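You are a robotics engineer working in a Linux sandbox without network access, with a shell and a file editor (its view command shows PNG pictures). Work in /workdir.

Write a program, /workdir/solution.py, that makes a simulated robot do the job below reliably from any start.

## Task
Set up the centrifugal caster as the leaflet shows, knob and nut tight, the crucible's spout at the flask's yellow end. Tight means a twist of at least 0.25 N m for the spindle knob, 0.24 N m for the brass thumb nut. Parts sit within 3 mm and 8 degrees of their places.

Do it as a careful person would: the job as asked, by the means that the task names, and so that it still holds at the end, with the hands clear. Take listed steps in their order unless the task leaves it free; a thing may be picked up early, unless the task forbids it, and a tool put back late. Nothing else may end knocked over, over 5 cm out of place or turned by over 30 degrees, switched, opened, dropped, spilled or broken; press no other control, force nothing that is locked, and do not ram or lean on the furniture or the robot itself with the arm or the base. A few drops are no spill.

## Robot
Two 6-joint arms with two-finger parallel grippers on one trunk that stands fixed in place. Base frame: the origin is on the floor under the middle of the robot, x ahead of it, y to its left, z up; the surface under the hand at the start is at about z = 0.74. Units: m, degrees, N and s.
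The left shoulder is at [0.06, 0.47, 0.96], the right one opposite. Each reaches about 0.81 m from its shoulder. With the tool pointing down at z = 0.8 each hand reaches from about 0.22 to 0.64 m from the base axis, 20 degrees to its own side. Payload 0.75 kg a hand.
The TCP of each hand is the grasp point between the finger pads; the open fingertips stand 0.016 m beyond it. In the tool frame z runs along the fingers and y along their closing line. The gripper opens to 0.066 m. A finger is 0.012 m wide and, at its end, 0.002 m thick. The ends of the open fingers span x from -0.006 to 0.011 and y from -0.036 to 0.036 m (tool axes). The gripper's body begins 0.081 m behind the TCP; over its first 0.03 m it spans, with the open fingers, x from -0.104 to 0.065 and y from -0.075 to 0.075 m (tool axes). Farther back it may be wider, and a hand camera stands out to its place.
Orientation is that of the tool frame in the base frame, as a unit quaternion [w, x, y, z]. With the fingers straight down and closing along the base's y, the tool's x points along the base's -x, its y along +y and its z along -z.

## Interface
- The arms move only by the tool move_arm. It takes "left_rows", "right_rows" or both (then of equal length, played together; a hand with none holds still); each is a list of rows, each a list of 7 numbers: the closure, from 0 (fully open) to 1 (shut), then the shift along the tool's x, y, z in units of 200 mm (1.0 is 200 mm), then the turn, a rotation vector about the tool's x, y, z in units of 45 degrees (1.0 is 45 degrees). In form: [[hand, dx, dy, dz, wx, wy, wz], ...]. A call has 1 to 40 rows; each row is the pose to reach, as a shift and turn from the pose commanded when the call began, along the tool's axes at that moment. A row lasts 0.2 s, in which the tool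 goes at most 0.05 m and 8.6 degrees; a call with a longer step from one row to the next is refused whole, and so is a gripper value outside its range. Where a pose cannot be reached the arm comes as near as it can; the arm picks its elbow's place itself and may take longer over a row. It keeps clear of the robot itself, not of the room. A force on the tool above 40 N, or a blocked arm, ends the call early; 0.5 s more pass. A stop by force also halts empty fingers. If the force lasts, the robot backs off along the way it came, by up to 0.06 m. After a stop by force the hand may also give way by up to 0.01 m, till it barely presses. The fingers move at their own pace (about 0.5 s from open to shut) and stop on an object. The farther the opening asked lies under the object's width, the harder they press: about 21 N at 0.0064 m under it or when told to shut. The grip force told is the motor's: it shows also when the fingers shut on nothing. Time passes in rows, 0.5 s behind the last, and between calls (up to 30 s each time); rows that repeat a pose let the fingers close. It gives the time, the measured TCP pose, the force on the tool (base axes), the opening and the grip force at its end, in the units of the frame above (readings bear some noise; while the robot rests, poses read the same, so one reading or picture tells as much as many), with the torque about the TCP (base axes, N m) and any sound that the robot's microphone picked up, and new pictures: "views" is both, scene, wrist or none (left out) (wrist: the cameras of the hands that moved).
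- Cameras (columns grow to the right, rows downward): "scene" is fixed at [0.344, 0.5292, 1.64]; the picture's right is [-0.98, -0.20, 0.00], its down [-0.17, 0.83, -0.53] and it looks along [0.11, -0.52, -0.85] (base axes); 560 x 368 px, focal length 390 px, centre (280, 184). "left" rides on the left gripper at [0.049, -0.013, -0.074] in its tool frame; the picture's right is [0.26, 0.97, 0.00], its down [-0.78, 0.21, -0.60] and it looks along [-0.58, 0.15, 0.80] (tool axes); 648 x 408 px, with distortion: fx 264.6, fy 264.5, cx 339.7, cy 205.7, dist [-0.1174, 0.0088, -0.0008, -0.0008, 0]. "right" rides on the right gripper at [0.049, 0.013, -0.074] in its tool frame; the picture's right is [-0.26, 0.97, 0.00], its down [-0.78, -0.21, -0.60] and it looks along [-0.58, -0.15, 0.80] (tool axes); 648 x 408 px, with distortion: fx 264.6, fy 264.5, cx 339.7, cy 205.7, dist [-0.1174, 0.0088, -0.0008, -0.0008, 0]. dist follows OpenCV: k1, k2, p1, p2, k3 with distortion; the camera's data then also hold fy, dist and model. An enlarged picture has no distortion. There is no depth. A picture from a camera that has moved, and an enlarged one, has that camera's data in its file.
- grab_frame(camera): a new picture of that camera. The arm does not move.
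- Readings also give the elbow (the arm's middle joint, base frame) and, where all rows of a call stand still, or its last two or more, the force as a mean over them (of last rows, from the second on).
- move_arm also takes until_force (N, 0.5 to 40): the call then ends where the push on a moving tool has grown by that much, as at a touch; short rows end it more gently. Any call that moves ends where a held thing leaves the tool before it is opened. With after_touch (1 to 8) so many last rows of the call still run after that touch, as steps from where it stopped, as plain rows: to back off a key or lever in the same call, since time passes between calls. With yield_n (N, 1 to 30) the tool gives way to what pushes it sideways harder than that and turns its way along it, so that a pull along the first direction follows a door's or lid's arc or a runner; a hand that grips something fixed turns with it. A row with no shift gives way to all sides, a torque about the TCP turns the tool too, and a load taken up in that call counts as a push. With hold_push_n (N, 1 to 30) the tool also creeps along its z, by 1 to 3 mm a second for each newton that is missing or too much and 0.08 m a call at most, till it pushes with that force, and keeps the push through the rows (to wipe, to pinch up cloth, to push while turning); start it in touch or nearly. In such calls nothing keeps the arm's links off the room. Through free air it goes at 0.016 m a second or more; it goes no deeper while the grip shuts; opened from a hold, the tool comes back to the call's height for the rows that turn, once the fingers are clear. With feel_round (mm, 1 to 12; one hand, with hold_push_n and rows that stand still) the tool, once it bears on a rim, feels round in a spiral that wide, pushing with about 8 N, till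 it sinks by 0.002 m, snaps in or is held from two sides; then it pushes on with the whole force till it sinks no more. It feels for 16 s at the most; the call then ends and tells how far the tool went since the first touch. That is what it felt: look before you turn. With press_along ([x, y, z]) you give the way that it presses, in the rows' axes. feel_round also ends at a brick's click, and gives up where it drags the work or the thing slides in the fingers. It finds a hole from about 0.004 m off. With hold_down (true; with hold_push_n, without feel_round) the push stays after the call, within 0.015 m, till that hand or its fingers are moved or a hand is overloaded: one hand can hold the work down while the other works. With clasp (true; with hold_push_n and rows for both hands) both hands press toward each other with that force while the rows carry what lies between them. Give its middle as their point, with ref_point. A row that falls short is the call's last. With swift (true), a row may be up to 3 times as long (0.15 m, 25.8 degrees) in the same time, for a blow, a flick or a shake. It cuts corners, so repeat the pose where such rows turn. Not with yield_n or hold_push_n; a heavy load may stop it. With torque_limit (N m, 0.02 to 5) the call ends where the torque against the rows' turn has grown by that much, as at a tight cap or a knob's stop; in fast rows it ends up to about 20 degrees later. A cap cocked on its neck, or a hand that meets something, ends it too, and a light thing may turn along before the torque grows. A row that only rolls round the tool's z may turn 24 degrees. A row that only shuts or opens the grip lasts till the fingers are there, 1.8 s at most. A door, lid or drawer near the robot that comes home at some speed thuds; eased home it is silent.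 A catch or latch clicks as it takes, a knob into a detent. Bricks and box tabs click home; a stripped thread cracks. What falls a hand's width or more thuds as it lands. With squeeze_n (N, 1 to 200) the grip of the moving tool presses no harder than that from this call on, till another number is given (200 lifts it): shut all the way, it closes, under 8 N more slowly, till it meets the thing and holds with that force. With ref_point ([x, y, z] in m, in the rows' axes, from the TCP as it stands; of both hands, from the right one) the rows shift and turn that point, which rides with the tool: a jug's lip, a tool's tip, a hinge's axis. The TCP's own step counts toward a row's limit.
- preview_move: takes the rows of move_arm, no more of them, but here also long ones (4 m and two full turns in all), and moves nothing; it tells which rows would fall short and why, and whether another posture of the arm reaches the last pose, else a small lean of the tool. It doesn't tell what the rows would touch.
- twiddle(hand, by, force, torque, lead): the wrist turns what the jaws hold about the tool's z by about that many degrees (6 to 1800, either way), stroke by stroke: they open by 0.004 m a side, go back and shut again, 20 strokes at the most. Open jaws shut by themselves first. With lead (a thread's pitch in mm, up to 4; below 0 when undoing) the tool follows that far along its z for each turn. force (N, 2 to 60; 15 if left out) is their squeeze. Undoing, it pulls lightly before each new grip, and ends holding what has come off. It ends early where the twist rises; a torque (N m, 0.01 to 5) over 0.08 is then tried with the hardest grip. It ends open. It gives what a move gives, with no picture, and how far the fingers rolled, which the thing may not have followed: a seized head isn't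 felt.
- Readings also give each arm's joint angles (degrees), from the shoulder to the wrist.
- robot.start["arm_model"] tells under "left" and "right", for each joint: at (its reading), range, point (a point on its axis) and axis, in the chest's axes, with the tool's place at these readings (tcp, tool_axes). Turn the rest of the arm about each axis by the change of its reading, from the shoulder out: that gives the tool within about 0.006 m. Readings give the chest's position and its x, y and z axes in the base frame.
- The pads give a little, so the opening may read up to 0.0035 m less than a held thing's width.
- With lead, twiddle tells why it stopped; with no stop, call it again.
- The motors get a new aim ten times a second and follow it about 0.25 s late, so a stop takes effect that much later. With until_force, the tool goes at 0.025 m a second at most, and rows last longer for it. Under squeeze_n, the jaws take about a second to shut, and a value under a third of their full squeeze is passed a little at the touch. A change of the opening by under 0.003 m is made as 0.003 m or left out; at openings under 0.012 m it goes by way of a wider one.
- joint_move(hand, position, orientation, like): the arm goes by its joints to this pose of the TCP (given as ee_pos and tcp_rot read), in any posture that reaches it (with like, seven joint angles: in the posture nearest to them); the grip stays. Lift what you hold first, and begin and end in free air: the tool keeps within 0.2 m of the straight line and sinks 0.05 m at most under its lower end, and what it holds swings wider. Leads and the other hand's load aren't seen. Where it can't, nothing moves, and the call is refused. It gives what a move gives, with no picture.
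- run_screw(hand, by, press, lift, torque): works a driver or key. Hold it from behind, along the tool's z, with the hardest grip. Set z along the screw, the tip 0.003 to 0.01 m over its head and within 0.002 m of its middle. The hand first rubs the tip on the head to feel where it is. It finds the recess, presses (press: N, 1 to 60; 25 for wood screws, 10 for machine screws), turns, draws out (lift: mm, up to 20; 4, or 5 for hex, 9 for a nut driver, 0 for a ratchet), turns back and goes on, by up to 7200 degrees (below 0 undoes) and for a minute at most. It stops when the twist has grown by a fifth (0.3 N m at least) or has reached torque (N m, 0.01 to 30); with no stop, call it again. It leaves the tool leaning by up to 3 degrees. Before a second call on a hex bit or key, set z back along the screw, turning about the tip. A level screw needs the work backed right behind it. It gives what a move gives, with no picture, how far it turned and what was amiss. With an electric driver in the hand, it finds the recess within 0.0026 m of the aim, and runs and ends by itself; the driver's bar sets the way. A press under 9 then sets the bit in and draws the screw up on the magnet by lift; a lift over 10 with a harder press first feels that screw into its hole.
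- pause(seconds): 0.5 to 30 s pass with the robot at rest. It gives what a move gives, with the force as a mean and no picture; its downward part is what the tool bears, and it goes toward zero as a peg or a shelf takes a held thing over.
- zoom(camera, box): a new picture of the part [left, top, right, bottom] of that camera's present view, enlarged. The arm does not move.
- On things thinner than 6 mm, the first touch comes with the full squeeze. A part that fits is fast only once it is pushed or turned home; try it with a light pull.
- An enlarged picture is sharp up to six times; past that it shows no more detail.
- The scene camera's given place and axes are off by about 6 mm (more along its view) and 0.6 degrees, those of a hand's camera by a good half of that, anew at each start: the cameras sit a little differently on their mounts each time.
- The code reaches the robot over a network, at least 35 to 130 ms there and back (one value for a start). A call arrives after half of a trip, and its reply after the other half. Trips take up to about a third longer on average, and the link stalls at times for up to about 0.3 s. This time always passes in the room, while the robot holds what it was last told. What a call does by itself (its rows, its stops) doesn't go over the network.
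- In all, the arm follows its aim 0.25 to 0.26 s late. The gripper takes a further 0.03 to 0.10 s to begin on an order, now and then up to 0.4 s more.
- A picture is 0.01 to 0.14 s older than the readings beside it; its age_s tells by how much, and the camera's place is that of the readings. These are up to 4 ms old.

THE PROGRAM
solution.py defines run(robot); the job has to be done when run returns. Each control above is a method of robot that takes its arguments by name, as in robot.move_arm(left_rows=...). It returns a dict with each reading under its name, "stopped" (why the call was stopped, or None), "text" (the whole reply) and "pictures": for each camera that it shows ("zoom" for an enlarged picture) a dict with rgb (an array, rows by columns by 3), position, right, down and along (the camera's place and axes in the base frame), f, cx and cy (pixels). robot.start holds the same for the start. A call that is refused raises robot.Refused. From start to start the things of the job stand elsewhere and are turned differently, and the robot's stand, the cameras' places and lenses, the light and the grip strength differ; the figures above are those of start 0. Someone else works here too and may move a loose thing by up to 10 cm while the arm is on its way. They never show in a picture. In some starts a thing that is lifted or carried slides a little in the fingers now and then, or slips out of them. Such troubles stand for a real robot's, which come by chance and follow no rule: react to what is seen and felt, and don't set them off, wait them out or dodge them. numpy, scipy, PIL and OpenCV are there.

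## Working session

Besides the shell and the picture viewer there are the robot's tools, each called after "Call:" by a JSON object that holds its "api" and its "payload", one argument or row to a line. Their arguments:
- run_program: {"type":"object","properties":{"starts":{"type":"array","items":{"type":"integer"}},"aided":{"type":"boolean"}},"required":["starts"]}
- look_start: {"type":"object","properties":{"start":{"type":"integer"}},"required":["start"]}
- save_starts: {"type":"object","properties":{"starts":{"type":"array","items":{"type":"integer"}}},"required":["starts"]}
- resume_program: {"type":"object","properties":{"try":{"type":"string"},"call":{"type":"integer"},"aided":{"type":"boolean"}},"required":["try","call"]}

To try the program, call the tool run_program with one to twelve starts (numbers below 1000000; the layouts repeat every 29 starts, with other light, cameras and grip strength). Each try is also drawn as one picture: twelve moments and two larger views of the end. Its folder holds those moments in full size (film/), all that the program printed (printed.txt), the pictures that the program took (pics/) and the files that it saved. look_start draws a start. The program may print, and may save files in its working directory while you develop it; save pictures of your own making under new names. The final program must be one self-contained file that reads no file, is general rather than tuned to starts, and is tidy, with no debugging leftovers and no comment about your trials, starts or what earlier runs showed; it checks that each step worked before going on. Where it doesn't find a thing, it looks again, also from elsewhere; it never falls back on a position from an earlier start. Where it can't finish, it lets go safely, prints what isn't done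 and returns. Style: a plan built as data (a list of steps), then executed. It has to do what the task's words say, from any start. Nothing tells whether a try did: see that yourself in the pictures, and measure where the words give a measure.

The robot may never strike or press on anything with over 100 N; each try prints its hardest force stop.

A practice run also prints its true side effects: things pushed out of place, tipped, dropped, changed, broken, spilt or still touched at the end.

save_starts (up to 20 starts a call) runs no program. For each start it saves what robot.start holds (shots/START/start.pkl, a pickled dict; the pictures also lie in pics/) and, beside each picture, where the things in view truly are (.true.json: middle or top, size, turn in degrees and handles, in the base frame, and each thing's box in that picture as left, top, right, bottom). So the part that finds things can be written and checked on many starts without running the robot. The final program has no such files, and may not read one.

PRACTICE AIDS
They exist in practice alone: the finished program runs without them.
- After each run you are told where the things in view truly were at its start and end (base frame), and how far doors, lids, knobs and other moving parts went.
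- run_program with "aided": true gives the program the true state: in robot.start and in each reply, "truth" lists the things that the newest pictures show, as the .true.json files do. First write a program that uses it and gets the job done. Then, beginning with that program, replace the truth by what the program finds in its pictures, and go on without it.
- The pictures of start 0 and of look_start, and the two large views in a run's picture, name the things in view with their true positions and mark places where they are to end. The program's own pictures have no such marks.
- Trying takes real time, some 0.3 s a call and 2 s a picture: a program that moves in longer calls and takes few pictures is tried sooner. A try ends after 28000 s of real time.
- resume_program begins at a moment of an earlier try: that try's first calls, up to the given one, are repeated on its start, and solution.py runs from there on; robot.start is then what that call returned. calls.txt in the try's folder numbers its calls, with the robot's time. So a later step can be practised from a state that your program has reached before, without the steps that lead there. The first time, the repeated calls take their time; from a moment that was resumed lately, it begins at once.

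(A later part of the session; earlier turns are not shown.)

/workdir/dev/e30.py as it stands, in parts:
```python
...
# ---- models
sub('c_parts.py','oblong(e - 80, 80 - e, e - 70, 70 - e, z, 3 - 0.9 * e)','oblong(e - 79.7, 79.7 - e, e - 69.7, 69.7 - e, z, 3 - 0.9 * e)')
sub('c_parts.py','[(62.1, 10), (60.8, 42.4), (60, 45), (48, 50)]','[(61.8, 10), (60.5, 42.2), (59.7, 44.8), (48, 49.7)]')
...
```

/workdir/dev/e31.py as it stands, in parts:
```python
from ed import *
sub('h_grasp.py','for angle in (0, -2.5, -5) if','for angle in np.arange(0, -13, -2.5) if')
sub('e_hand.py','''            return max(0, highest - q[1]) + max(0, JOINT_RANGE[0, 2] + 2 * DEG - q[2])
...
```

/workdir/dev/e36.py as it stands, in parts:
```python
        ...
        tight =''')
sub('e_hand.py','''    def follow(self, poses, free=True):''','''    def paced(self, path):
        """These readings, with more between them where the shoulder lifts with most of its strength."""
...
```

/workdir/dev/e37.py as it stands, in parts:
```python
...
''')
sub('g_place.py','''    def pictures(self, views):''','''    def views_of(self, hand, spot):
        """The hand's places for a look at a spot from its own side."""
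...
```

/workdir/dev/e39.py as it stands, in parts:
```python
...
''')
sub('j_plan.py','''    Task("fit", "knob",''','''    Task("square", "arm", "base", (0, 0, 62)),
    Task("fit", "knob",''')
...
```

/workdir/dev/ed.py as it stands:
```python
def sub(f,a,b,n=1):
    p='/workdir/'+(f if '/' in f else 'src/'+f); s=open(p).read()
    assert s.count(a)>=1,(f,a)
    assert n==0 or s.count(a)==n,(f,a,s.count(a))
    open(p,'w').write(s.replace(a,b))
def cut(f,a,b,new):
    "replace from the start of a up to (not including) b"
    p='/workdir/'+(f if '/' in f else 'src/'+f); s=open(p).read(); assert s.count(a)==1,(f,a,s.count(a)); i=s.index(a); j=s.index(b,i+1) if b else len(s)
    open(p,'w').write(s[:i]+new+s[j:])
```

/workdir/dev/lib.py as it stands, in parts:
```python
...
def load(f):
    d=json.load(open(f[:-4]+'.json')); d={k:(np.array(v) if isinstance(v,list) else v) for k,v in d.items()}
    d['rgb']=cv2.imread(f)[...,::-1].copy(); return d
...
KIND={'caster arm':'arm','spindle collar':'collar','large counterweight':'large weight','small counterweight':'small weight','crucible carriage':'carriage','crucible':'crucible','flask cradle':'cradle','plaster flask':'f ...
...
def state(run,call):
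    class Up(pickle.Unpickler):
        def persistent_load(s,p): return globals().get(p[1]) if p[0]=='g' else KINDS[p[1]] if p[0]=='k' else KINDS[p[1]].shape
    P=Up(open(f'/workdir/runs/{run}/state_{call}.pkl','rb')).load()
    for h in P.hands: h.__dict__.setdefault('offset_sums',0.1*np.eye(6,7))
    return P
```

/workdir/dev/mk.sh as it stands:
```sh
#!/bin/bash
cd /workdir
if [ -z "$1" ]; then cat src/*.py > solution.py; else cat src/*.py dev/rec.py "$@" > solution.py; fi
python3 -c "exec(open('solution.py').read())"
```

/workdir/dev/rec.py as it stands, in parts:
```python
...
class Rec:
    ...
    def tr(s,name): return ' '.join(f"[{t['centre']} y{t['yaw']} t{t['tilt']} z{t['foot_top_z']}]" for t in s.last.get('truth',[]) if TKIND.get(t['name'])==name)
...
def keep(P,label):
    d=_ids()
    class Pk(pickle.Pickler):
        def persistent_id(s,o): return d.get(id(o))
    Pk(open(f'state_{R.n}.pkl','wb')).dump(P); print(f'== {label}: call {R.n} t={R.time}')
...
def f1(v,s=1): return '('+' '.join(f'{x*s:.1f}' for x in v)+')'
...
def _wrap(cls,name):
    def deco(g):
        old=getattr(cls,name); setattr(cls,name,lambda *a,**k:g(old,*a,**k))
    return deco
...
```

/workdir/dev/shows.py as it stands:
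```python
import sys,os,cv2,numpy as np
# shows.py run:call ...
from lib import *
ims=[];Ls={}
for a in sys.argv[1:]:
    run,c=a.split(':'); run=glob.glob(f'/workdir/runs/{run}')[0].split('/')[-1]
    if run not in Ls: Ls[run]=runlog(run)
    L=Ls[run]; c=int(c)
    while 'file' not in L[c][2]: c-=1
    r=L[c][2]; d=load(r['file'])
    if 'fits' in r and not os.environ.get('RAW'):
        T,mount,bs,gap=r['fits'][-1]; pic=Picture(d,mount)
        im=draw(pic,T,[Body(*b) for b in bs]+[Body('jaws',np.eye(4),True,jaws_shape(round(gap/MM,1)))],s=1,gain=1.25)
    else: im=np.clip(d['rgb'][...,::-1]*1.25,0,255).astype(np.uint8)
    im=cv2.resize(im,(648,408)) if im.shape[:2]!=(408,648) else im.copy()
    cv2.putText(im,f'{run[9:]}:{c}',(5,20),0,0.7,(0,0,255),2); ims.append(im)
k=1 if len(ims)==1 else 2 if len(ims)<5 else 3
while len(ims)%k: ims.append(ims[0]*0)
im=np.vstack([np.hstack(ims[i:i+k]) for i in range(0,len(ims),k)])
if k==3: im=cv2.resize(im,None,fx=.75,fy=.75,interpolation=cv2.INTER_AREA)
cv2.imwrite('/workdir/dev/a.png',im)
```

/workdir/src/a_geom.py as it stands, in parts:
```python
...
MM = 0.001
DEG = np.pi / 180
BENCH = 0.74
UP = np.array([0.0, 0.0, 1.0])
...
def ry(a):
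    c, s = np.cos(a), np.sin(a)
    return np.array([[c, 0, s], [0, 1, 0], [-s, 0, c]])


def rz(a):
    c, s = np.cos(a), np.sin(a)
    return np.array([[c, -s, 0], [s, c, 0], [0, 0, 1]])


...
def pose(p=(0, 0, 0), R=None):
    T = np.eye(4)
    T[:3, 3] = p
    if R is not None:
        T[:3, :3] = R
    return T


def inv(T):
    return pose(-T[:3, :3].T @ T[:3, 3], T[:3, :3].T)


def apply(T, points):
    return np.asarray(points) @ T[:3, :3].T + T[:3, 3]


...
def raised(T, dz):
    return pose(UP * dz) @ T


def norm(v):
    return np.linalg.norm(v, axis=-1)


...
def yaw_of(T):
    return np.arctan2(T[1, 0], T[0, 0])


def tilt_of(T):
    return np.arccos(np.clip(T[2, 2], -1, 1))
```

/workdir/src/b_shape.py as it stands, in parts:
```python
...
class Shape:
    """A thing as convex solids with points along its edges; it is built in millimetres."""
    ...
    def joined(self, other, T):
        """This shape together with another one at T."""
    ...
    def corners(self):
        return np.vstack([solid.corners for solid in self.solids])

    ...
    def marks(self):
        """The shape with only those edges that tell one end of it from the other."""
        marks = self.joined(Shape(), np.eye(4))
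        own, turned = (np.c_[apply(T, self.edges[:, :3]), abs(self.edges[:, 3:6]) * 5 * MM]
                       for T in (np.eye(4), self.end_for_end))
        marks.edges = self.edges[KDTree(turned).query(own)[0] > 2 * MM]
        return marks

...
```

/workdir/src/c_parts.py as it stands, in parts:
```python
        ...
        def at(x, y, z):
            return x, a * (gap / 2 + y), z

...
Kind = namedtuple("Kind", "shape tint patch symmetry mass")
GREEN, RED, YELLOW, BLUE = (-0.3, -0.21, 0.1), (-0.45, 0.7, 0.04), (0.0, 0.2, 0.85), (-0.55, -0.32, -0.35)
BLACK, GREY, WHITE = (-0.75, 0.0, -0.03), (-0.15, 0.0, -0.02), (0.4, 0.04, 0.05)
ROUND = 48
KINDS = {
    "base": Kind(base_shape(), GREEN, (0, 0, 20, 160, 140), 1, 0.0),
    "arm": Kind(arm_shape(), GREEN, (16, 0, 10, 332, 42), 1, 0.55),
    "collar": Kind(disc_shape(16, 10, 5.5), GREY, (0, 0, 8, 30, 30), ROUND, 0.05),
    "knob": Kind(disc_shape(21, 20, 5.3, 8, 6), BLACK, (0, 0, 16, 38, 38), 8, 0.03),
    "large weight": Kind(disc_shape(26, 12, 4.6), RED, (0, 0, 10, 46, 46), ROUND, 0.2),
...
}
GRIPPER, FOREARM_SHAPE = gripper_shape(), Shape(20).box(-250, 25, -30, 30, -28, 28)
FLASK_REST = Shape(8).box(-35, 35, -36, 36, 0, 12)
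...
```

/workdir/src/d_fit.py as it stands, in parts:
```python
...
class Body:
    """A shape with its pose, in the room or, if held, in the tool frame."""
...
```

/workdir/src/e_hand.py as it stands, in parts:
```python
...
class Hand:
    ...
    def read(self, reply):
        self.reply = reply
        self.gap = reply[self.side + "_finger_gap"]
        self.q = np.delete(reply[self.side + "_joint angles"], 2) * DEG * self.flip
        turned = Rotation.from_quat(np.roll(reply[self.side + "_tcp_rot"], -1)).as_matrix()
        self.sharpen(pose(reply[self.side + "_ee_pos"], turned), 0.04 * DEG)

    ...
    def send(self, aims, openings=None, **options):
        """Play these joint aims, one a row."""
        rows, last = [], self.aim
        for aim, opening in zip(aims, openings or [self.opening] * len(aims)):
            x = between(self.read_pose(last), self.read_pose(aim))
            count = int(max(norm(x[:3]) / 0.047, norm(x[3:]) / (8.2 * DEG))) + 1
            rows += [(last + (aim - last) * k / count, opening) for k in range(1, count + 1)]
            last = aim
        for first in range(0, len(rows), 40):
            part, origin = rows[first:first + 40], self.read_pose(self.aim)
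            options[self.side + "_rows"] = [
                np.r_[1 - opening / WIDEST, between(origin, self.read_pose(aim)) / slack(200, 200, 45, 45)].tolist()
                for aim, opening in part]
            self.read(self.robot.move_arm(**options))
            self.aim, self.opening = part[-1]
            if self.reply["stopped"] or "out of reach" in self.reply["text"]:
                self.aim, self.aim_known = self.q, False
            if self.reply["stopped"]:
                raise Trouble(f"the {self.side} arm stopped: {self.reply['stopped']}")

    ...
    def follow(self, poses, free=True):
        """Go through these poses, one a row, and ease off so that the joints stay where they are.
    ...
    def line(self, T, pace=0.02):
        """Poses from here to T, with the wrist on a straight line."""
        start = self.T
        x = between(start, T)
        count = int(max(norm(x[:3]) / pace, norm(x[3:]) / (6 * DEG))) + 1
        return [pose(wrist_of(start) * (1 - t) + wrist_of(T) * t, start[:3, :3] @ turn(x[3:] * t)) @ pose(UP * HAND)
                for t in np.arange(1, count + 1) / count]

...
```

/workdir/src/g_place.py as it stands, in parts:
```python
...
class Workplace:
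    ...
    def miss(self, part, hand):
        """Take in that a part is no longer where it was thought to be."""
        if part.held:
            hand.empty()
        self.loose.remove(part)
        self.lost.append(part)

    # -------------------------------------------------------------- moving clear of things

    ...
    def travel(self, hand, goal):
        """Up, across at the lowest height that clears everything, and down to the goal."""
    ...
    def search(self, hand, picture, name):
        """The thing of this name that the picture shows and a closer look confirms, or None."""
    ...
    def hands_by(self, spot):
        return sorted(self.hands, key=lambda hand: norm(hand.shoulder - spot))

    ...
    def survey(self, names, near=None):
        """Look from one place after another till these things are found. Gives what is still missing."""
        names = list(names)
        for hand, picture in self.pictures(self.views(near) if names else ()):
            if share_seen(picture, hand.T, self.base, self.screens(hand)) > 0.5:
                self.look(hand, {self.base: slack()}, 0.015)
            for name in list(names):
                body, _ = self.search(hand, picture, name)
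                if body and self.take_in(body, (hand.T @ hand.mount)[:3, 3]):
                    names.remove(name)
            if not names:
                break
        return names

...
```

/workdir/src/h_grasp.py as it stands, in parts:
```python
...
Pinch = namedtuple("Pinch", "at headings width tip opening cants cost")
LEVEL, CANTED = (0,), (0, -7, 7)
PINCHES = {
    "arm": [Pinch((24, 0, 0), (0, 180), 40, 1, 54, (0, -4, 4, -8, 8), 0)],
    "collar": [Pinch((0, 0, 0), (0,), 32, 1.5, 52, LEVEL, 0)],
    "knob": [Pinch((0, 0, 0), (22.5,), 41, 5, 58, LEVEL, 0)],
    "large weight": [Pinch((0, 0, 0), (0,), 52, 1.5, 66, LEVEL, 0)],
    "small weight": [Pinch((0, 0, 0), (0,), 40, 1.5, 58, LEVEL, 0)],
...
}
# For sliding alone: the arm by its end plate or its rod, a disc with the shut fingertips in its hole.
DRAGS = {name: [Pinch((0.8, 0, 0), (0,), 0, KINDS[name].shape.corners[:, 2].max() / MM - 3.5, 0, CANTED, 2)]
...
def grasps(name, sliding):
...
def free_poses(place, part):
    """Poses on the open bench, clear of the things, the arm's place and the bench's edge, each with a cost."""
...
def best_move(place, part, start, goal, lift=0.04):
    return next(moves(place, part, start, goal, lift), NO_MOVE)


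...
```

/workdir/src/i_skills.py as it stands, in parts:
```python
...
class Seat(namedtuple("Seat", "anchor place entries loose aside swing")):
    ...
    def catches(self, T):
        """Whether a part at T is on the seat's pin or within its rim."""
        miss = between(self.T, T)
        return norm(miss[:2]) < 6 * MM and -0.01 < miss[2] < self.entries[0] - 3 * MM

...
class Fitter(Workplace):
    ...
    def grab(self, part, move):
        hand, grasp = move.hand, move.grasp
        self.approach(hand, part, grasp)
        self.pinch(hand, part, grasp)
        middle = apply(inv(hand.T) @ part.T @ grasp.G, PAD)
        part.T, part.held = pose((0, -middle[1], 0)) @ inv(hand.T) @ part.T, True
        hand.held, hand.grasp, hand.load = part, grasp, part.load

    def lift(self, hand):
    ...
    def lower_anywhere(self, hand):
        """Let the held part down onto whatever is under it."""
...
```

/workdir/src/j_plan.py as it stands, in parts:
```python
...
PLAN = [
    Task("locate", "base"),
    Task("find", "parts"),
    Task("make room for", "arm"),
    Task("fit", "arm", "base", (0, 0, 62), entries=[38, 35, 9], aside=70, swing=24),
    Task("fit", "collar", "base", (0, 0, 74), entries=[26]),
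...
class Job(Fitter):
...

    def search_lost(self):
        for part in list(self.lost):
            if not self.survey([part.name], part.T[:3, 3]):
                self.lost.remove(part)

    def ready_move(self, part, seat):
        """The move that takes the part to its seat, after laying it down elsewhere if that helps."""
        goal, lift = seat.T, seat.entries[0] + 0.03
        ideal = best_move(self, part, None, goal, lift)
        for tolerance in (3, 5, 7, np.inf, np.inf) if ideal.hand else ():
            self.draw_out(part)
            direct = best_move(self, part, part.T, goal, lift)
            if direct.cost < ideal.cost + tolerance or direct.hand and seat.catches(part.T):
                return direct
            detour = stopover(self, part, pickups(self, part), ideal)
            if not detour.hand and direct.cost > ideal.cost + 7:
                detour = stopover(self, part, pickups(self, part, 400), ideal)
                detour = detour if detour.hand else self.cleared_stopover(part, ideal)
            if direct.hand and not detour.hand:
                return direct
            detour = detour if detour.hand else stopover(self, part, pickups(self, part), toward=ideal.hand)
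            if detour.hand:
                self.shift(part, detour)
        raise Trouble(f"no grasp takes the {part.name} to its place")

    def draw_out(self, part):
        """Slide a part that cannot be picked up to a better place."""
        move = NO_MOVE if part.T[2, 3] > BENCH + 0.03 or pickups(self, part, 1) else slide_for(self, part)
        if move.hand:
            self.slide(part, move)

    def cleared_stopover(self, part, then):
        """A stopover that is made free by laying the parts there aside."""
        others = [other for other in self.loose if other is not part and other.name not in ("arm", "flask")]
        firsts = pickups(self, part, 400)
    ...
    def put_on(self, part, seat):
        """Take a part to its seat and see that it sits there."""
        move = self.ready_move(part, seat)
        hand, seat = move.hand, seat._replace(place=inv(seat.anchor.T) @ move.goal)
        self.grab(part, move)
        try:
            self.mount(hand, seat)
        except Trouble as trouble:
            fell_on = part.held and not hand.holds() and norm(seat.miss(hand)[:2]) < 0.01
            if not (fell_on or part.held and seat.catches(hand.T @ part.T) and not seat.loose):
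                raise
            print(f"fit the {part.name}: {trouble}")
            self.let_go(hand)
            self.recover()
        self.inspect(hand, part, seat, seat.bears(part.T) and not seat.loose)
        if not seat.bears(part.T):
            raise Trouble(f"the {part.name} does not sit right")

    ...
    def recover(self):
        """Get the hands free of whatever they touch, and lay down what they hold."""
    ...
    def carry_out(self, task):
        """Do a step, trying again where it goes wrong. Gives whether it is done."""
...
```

```bash
cd /workdir/dev; cat > e41.py <<'E'
from ed import *
sub('e_hand.py','''            if self.reply["stopped"] or "out of reach" in self.reply["text"]:
                self.aim, self.aim_known = self.q, False
            if self.reply["stopped"]:
                raise''','''            self.aim_known &= "out of reach" not in self.reply["text"]
            if self.reply["stopped"]:
                self.aim, self.aim_known = self.q, False
                raise''')
E
python3 e41.py; cat > t75.py <<'E'
import pickle,glob,re,sys
from lib import KIND
for f in sorted(glob.glob('/workdir/runs/0[2-9]*/printed.txt')):
    P=open(f).read()
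    ev=[(int(m[1]),m[2]) for m in re.finditer(r'\[(\d+)\] (DROP .*|.*left the tool)',P)]
    if not ev: continue
    L=pickle.load(open(f.replace('printed.txt','log.pkl'),'rb')); T=open(f.replace('printed.txt','log.txt')).read().split('\n')
    c0=min(int(l.split()[0]) for l in T if re.match(r'  \d',l))
    if c0>10: continue
    for c,what in ev:
        take=None
        for l in T:
            if l.startswith('TAKE'): take=l
            if re.match(r'  \d',l) and int(l.split()[0])>=c: break
        name=re.match(r'TAKE (.*) [lr] cost',take)[1]
        for k in range(c+2,min(len(L),c+40)):
            t=[t for t in L[k][2].get('truth',[]) if KIND.get(t['name'])==name]
            if t and L[k][0] in('grab_frame','zoom'): print(f.split('/')[3],c,what[-8:] if 'DROP' in what else 'slip',name,[(x['centre'],x['tilt']) for x in t]); break
        else: print(f.split('/')[3],c,name,'not seen')
E
python3 t75.py
```

```text
026_start61 441 slip large weight [([0.432, 0.031, 0.746], 0), ([0.555, 0.124, 0.82], 0)]
028_start48 108 slip arm [([0.59, -0.021, 0.853], 31)]
029_start68 504 slip small weight [([0.604, 0.256, 0.746], 0)]
031_start46 130 slip arm [([0.084, 0.272, 0.033], 0)]
031_start60 135 slip collar [([0.406, 0.117, 0.745], 0)]
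032_start46 72 slip large weight [([0.501, 0.184, 0.746], 0), ([0.382, 0.267, 0.746], 0)]
032_start46 123 slip cradle [([0.557, -0.097, 0.752], 0)]
033_start63 60  z 0.037 arm [([0.246, 0.035, 0.773], 0)]
033_start63 134  z 0.057 collar [([0.303, 0.031, 0.745], 0)]
033_start63 618  z 0.115 cradle [([0.509, -0.101, 0.772], 90)]
033_start64 72  z 0.120 arm [([0.487, 0.215, 0.779], 14)]
033_start64 178  z 0.126 knob [([0.405, 0.377, 0.75], 0)]
033_start64 363  z 0.099 large weight [([0.274, 0.334, 0.746], 0), ([0.514, 0.342, 0.746], 0)]
033_start64 436 slip small weight [([0.326, 0.1, 0.746], 0)]
033_start64 457  z 0.120 small weight [([0.345, 0.123, 0.746], 0)]
033_start65 69  z 0.067 arm [([0.387, 0.109, 0.789], 16)]
033_start67 83  z 0.020 small weight [([0.638, 0.164, 0.746], 0)]
033_start67 104  z 0.035 carriage [([0.515, -0.135, 0.748], 0)]
033_start67 447  z 0.116 large weight [([0.334, 0.13, 0.746], 0), ([0.539, 0.215, 0.746], 0)]
033_start67 564  z 0.086 nut [([0.467, 0.195, 0.747], 0)]
033_start67 773  z 0.124 cradle [([0.372, -0.339, 0.752], 0)]
033_start67 842  z 0.109 crucible [([0.483, -0.289, 0.758], 0)]
033_start67 894  z 0.044 flask [([0.612, -0.286, 0.771], 90)]
033_start70 57  z 0.032 small weight [([0.596, 0.163, 0.746], 0)]
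033_start70 77  z 0.078 carriage [([0.483, -0.067, 0.748], 0)]
033_start70 136  z 0.114 arm [([0.417, 0.078, 0.777], 17)]
033_start71 73  z 0.020 carriage [([0.49, -0.1, 0.748], 0)]
033_start71 110  z 0.105 arm [([0.379, 0.119, 0.78], 2)]
033_start72 67  z 0.080 large weight [([0.621, 0.143, 0.746], 0), ([0.376, 0.001, 0.746], 0)]
034_start69 539 slip nut [([0.46, 0.254, 0.747], 0)]
034_start76 377 slip nut [([0.252, 0.214, 0.747], 0)]
034_start79 85 slip small weight [([0.5, 0.05, 0.746], 0)]
035_start85 649 slip carriage [([0.541, -0.272, 0.748], 0)]
035_start90 121 slip arm [([0.488, -0.122, 0.76], 90)]
038_start85 646 slip carriage [([0.587, -0.254, 0.748], 0)]
042_start102 760 slip crucible [([0.412, -0.374, 0.759], 90)]
042_start98 813 slip cradle [([0.567, -0.267, 0.752], 0)]
```

```bash
cd /workdir; grep -n "flask" runs/042_start10[0134]/log.txt | grep -v held | sed 's/runs.//; s/.log.txt//' | cut -c1-70 | head -40
```

```text
042_start100:805:TAKE flask r cost 1.3 w50 lean 20 cant 0 slant 0 at (
042_start100:809:  751 r pic202 flask ok=True sup 0.93/354 tool moved 
042_start100:811:  753 r pic203 flask ok=True sup 0.94/342 tool moved 
042_start100:813:  755 r pic204 flask ok=True sup 0.96/338 tool moved 
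042_start100:844:  779 r pic214 flask ok=True sup 0.88/280 tool moved 
042_start100:845:  INSPECT flask miss (-0.3 0.1 0.3)(-0.7 0.5 0.1) sup
042_start100:846:== DONE fit flask: call 779 t=1293.4
042_start101:781:TAKE flask r cost 1.0 w50 lean 8 cant 0 slant 0 at (5
042_start101:785:  731 r pic201 flask ok=True sup 0.90/354 tool moved 
042_start101:787:  733 r pic202 flask ok=True sup 0.81/350 tool moved 
042_start101:789:  735 r pic203 flask ok=True sup 0.80/344 tool moved 
042_start101:817:  757 r pic212 flask ok=True sup 0.65/297 tool moved 
042_start101:818:  INSPECT flask miss (0.8 -0.2 1.2)(0.0 -0.6 1.2) sup
042_start101:819:== DONE fit flask: call 757 t=1247.0
042_start103:792:TAKE flask r cost 1.0 w50 lean 4 cant 0 slant 0 at (5
042_start103:796:  744 r pic210 flask ok=True sup 0.90/354 tool moved 
042_start103:798:  746 r pic211 flask ok=True sup 0.82/392 tool moved 
042_start103:800:  748 r pic212 flask ok=True sup 0.79/386 tool moved 
042_start103:828:  770 r pic221 flask ok=True sup 0.88/366 tool moved 
042_start103:829:  INSPECT flask miss (-0.7 0.5 0.7)(-0.1 -0.3 0.8) su
042_start103:830:== DONE fit flask: call 770 t=1276.6
042_start104:861:TAKE flask r cost 2.0 w50 lean 8 cant 0 slant 0 at (5
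042_start104:866:  813 r pic233 flask ok=True sup 0.88/354 tool moved 
042_start104:868:  815 r pic234 flask ok=True sup 0.84/392 tool moved 
042_start104:870:  817 r pic235 flask ok=True sup 0.83/359 tool moved 
042_start104:881:  828 r pic238 flask ok=True sup 0.85/348 tool moved 
042_start104:882:TAKE flask r cost 2.2 w50 lean 24 cant -8 slant 0 at 
042_start104:886:  832 r pic239 flask ok=True sup 0.81/356 tool moved 
042_start104:888:  834 r pic240 flask ok=True sup 0.88/346 tool moved 
042_start104:890:  836 r pic241 flask ok=True sup 0.96/330 tool moved 
042_start104:924:  862 r pic252 flask ok=True sup 0.74/269 tool moved 
042_start104:925:  INSPECT flask miss (2.4 -0.1 1.1)(-0.1 -0.8 -2.1) s
042_start104:926:== DONE fit flask: call 862 t=1392.2
```

```bash
cd /workdir/dev; grep -n "out of reach" ../src/e_hand.py; RAW=1 python3 shows.py 042_start100:751 042_start104:832 042_start104:813 042_start101:731 042_start102:751 042_start104:828
```

```text
183:            self.aim_known &= "out of reach" not in self.reply["text"]
318:        """How awkward a pose is; infinite where it is out of reach or the load cannot be lifted from it."""
```

View /workdir/dev/a.png

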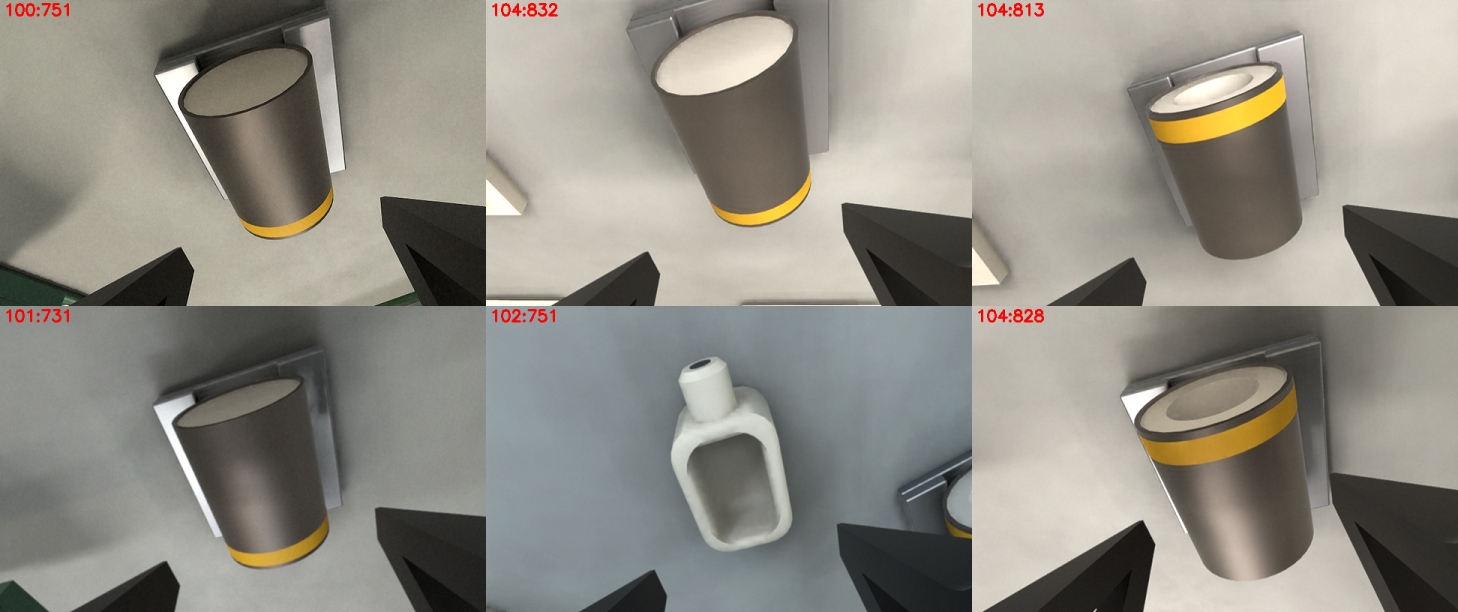

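```bash
cd /workdir/dev; cat > e42.py <<'E'
from ed import *
sub('c_parts.py','''GRIPPER, FOREARM_SHAPE =''','''# How a dropped part may lie: turned about its z and then about y, in degrees. With that its tint and symmetry,
# where the pads can take it, in its upright frame, and its width there.
Fall = namedtuple("Fall", "part spin pitch tint symmetry at width")
FALLS = {
    "crucible on its left side": Fall("crucible", 90, -90, WHITE, 1, (0.6, -10, 9), 52.6),
    "crucible on its right side": Fall("crucible", -90, -90, WHITE, 1, (0.6, 10, 9), 52.6),
    "crucible on its back": Fall("crucible", 0, -90, WHITE, 1, (4, 0, 18), 38),
    "crucible on its rim": Fall("crucible", 0, 180, WHITE, 1, (4, 0, 16), 38),
    "cradle on its face": Fall("cradle", 0, -90, BLUE, 1, (4, 0, 13), 56),
    "cradle on its side": Fall("cradle", -90, -90, BLUE, 1, (0, 20, 8), 40),
    "cradle on its ridges": Fall("cradle", 0, 180, BLUE, 2, (0, 0, 10), 56),
    "flask on its yellow end": Fall("flask", 0, -90, WHITE, ROUND, (2, 0, 25), 50),
    "flask on its plain end": Fall("flask", 180, -90, WHITE, ROUND, (-2, 0, 25), 50),
}


def lying(fall):
    """The pose of a fallen part over the spot on the bench that is under the pads."""
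    R = ry(fall.pitch * DEG) @ rz(fall.spin * DEG)
    return pose((*-R[:2] @ fall.at * MM, -(KINDS[fall.part].shape.corners @ R[2]).min()), R)


def fallen_kind(fall):
    shape = Shape().joined(KINDS[fall.part].shape, lying(fall))
    low, high = shape.corners.min(0) / MM, shape.corners.max(0) / MM
    patch = (*(low + high)[:2] / 2, 0.85 * high[2], *0.9 * (high - low)[:2])
    return Kind(shape, fall.tint, patch, fall.symmetry, KINDS[fall.part].mass)


KINDS.update({name: fallen_kind(fall) for name, fall in FALLS.items()})
GRIPPER, FOREARM_SHAPE =''')
sub('h_grasp.py','''# For sliding alone:''','''PINCHES.update({name: [Pinch(apply(lying(fall), np.array(fall.at) * MM) / MM, (0, 180), fall.width, 3,
                             min(66, fall.width + 18), LEVEL, 0)] for name, fall in FALLS.items()})
# For sliding alone:''')
sub('g_place.py','''        self.lost.append(part)

''','''        self.lost.append(Body(FALLS[part.name].part, part.T) if part.name in FALLS else part)

''')
sub('g_place.py','''                body, _ = self.search(hand, picture, name)
                if body and self.take_in''','''                ways = [name] + [way for way, fall in FALLS.items() if fall.part == name and near is not None]
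                found = filter(None, (self.search(hand, picture, way)[0] for way in ways))
                body = max(found, key=lambda body: (body.support - 0.5) * body.seen, default=None)
                if body and self.take_in''')
sub('g_place.py','''        """Look from one place after another till these things are found. Gives what is still missing."""''',
'''        """Look from one place after another till these things are found. Gives what is still missing.
        One that went missing near a point may also have fallen over."""''')
cut('j_plan.py','    def search_lost(self):','        ideal = best_move(','''    def search_lost(self):
        """Look for the parts that have gone missing, and set those upright that have fallen over."""
        for _ in range(3):
            for part in list(self.lost):
                if not self.survey([part.name], part.T[:3, 3]):
                    self.lost.remove(part)
            fallen = [part for part in self.loose if part.name in FALLS]
            if not fallen:
                return
            for part in fallen:
                self.tip_up(part)

    def tip_up(self, part):
        """Give a fallen part most of a quarter turn and let it go on an edge, so that it tips onto its next face."""
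        shoulder, tilt = self.hands_by(part.T[:3, 3])[0].shoulder, ry(68 * DEG)
        on_edge = pose(-UP * (part.shape.corners @ tilt[2]).min(), tilt)
        spots = sorted(((cost + 20 * abs(norm(T[:2, 3] - shoulder[:2]) - 0.42), T)
                        for cost, T in free_poses(self, part)), key=itemgetter(0))
        goal = min((T @ on_edge for _, T in spots[:24] + [(0, part.T)]),
                   key=lambda goal: [best_move(self, part, start, goal).cost for start in (part.T, None)])
        move = self.ready_move(part, goal)
        hand = move.hand
        print(f"tipping up the {part.name}")
        self.grab(part, move)
        self.lift(hand)
        self.travel(hand, raised(move.goal, 0.02) @ inv(part.T))
        self.lower_anywhere(hand)
        self.miss(part, hand)
        hand.follow(hand.line(hand.T @ pose(-0.05 * UP), 0.01), free=False)

    def ready_move(self, part, goal, lift=0.04, caught=False):
        """The move that takes the part to a goal, after laying it down elsewhere if that helps.
        One that is caught on its pin is taken from there if at all possible."""
''')
sub('j_plan.py','direct.hand and seat.catches(part.T):','direct.hand and caught:')
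sub('j_plan.py','move = self.ready_move(part, seat)','move = self.ready_move(part, seat.T, seat.entries[0] + 0.03, seat.catches(part.T))')
E
cat ed.py; python3 e42.py; sed -n 44,85p ../src/j_plan.py | head -60 | tail -14; cat > t76.py <<'E'
from lib import *
P=state('042_start102',760); P.hands[1].held.held=False; P.loose.remove(P.hands[1].held); P.hands[1].held=None
for name in FALLS:
    k=KINDS[name]; print(name,np.round(k.patch),PINCHES[name][0].at.round(1),len(grasps(name,False)),len(k.shape.marks.edges),len(k.shape.edges))
    out=[]
    for yaw in (0,60,120,180,240,300):
        t0=time.time()
        part=Body(name,pose((0.412,-0.374,BENCH),rz(yaw*DEG))); P.loose.append(part)
        shoulder, tilt = P.hands_by(part.T[:3, 3])[0].shoulder, ry(68 * DEG)
        on_edge = pose(-UP * (part.shape.corners @ tilt[2]).min(), tilt)
        spots = sorted(((cost + 20 * abs(norm(T[:2, 3] - shoulder[:2]) - 0.42), T) for cost, T in free_poses(P, part)), key=itemgetter(0))
        goal = min((T @ on_edge for _, T in spots[:24] + [(0, part.T)]), key=lambda goal: [best_move(P, part, start, goal).cost for start in (part.T, None)])
        m=best_move(P,part,part.T,goal); i=best_move(P,part,None,goal); P.loose.remove(part)
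        out.append(f"{m.cost:.1f}/{i.cost:.1f} lean {m.hand and np.arcsin(-m.grasp.G[2,0])/DEG or 0:.0f} {time.time()-t0:.0f}s")
        if 'flask' in name: break
    print('   ',out,goal[:3,3])
E
timeout 550 python3 t76.py
```

```text
def sub(f,a,b,n=1):
    p='/workdir/'+(f if '/' in f else 'src/'+f); s=open(p).read()
    assert s.count(a)>=1,(f,a)
    assert n==0 or s.count(a)==n,(f,a,s.count(a))
    open(p,'w').write(s.replace(a,b))
def cut(f,a,b,new):
    "replace from the start of a up to (not including) b"
    p='/workdir/'+(f if '/' in f else 'src/'+f); s=open(p).read(); assert s.count(a)==1,(f,a,s.count(a)); i=s.index(a); j=s.index(b,i+1) if b else len(s)
    open(p,'w').write(s[:i]+new+s[j:])
        self.travel(hand, raised(move.goal, 0.02) @ inv(part.T))
        self.lower_anywhere(hand)
        self.miss(part, hand)
        hand.follow(hand.line(hand.T @ pose(-0.05 * UP), 0.01), free=False)

    def ready_move(self, part, goal, lift=0.04, caught=False):
        """The move that takes the part to a goal, after laying it down elsewhere if that helps.
        One that is caught on its pin is taken from there if at all possible."""
        ideal = best_move(self, part, None, goal, lift)
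        for tolerance in (3, 5, 7, np.inf, np.inf) if ideal.hand else ():
            self.draw_out(part)
            direct = best_move(self, part, part.T, goal, lift)
            if direct.cost < ideal.cost + tolerance or direct.hand and caught:
                return direct
crucible on its left side [-10.   7.  33.  32.  60.] [ 0.   0.  29.2] 38 498 1402
    ['3.5/0.6 lean -12 2s', '2.4/1.1 lean 36 2s', '1.8/1.1 lean 32 2s', '2.5/2.1 lean -12 3s', '1.9/1.1 lean 36 3s', '2.0/1.1 lean 36 2s'] [ 0.44   -0.3     0.7466]
crucible on its right side [-10.  -7.  33.  32.  60.] [ 0.   0.  29.2] 38 498 1402
    ['3.2/1.9 lean -12 2s', '2.4/1.1 lean 36 2s', '1.8/1.1 lean 32 2s', '2.2/1.9 lean -12 2s', '1.9/1.1 lean 36 2s', '2.0/1.1 lean 36 2s'] [ 0.44   -0.3     0.7466]
crucible on its back [-0.  0. 57. 32. 35.] [ 0.   0.  29.7] 38 485 1402
    ['2.9/1.6 lean -8 2s', '1.9/0.8 lean 32 2s', '1.4/0.8 lean 32 3s', '1.9/0.8 lean 28 2s', '1.5/0.8 lean 32 3s', '1.5/0.8 lean 32 3s'] [ 0.44   -0.3     0.7549]
crucible on its rim [-4.  0. 30. 60. 35.] [ 0.  0. 20.] 38 346 1402
    ['2.8/1.3 lean -4 2s', '1.3/0.5 lean 24 4s', '1.1/0.5 lean 24 3s', '1.3/0.5 lean 24 2s', '1.2/0.5 lean 24 3s', '1.0/0.5 lean 24 2s'] [ 0.44   -0.3     0.7668]
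cradle on its face [ 1.  0. 34. 22. 50.] [ 0.  0. 24.] 38 404 484
    ['3.1/1.9 lean -8 2s', '2.0/0.8 lean 32 3s', '1.5/0.8 lean 32 2s', '2.2/1.9 lean -12 2s', '1.6/0.8 lean 32 3s', '1.6/0.8 lean 32 3s'] [ 0.44   -0.3     0.7521]
cradle on its side [-4.  0. 48. 22. 36.] [ 0.  0. 48.] 38 404 484
    ['3.0/1.0 lean -8 2s', '1.8/1.0 lean 28 3s', '1.5/0.9 lean 32 2s', '1.7/0.9 lean 32 2s', '1.6/0.9 lean 32 2s', '1.5/0.9 lean 32 2s'] [ 0.44   -0.3     0.7474]
cradle on its ridges [ 0.  0. 21. 36. 50.] [ 0.   0.  14.3] 38 0 484
    ['2.3/0.4 lean -12 5s', '1.3/0.6 lean 32 6s', '1.3/0.6 lean 32 7s', '2.5/1.0 lean -8 6s', '1.3/0.6 lean 32 6s', '1.3/0.6 lean 32 6s'] [ 0.46   -0.375   0.7585]
flask on its yellow end [ 0.  0. 51. 45. 45.] [ 0.   0.  31.8] 38 0 2496
    ['0.9/0.4 lean 24 27s'] [ 0.412  -0.374   0.7632]
flask on its plain end [ 0.  0. 51. 45. 45.] [ 0.   0.  31.8] 38 0 2496
    ['0.9/0.4 lean 24 28s'] [ 0.412  -0.374   0.7632]
```

```bash
cd /workdir; cat > dev/knock.py <<'E'
_rng=np.random.default_rng(int(time.time()*1e3)%100000+os.getpid())
def knock(P,part,fall):
    name='knock %s %d %d'%fall[:3]; KINDS[name]=fallen_kind(fall)
    PINCHES[name]=[Pinch(apply(lying(fall), np.array(fall.at) * MM) / MM, (0, 180), fall.width, 3 if fall.part!='flask' else 8,min(66, fall.width + 18), LEVEL, 0)]
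    U=part.T@lying(FALLS[part.name]) if part.name in FALLS else part.T
    b=Body(name,U@inv(lying(fall))); assert tilt_of(b.T)<0.1,(part.name,name)
    P.loose.remove(part); P.loose.append(b); FALLS[name]=fall
    try: P.tip_up(b)
    finally: del FALLS[name]
@_wrap(Workplace,'search')
def _(old,P,h,pic,name):
    b,c=old(P,h,pic,name)
    if b: print(f'  {R.n} FOUND {name} sup {b.support:.2f}/{b.seen} at {f1(b.T[:3,3],1e3)} yaw {yaw_of(b.T)/DEG:.0f} tilt {tilt_of(b.T)/DEG:.0f} true {R.tr(FALLS[name].part if name in FALLS else name)}')
    return b,c
KN={'cradle':[[Fall('cradle',0,0,BLUE,2,(0,0,14),56)],[Fall('cradle',90,0,BLUE,1,(0,14,7),40)],[Fall('cradle',0,0,BLUE,2,(0,0,14),56),Fall('cradle',180,90,BLUE,1,(4,0,13),56)]],
 'crucible':[[Fall('crucible',90,0,WHITE,1,(0.6,14.5,17),52.6)],[Fall('crucible',-90,0,WHITE,1,(0.6,-14.5,17),52.6)],[Fall('crucible',180,0,WHITE,1,(4,0,20),38)],[Fall('crucible',180,0,WHITE,1,(4,0,20),38),Fall('crucible',180,90,WHITE,1,(4,0,18),38)]],
 'flask':[[Fall('flask',0,0,WHITE,1,(0,0,25),50)],[Fall('flask',180,0,WHITE,1,(0,0,25),50)]]}
def main(R):
    R.troubles=0; t0=time.time(); P=Job(R); P.k=2
    for task in PLAN[:2]: P.carry_out(task)
    for name in ('crucible','cradle','flask','crucible','cradle'):
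        keep(P,'BEFORE '+name)
        k=int(_rng.integers(len(KN[name]))); seq=KN[name].pop(k)
        try:
            for j,fall in enumerate(seq):
                if j:
                    if P.survey([name],P.lost[-1].T[:3,3]): raise RuntimeError('not seen between')
                    P.lost.pop()
                knock(P,[b for b in P.loose if b.name.startswith(name)][0],fall)
            print(f'[{R.n}] knocked {name} {[f[1:3] for f in seq]}',file=R.out)
        except (Trouble,AssertionError) as e:
            print(f'[{R.n}] knock {name} failed: {e}',file=R.out); P.recover()
            for L in (P.loose,P.lost):
                for b in list(L):
                    if b.name.startswith('knock'): L.remove(b); P.lost.append(Body(name,b.T))
        for attempt in range(3):
            keep(P,'LOST '+name)
            try:
                P.recover(); P.search_lost()
                if P.lost: print(f'[{R.n}] NOT SEEN {name}',file=R.out); P.lost=[]; KN[name]=None
                else: print(f'[{R.n}] upright {name} true {R.tr(name)}',file=R.out)
                break
            except Trouble as e: print(f'[{R.n}] {e}',file=R.out)
        if KN[name] is None: break
    print(f'calls {R.n} real {time.time()-t0:.0f}',file=R.out)
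@_wrap(Job,'tip_up')
def _(old,P,part):
    if not part.name.startswith('knock'): print(f'[{R.n}] tip {part.name}',file=R.out)
    return old(P,part)
E
dev/mk.sh dev/full.py dev/knock.py
```

```text
(no output)
```

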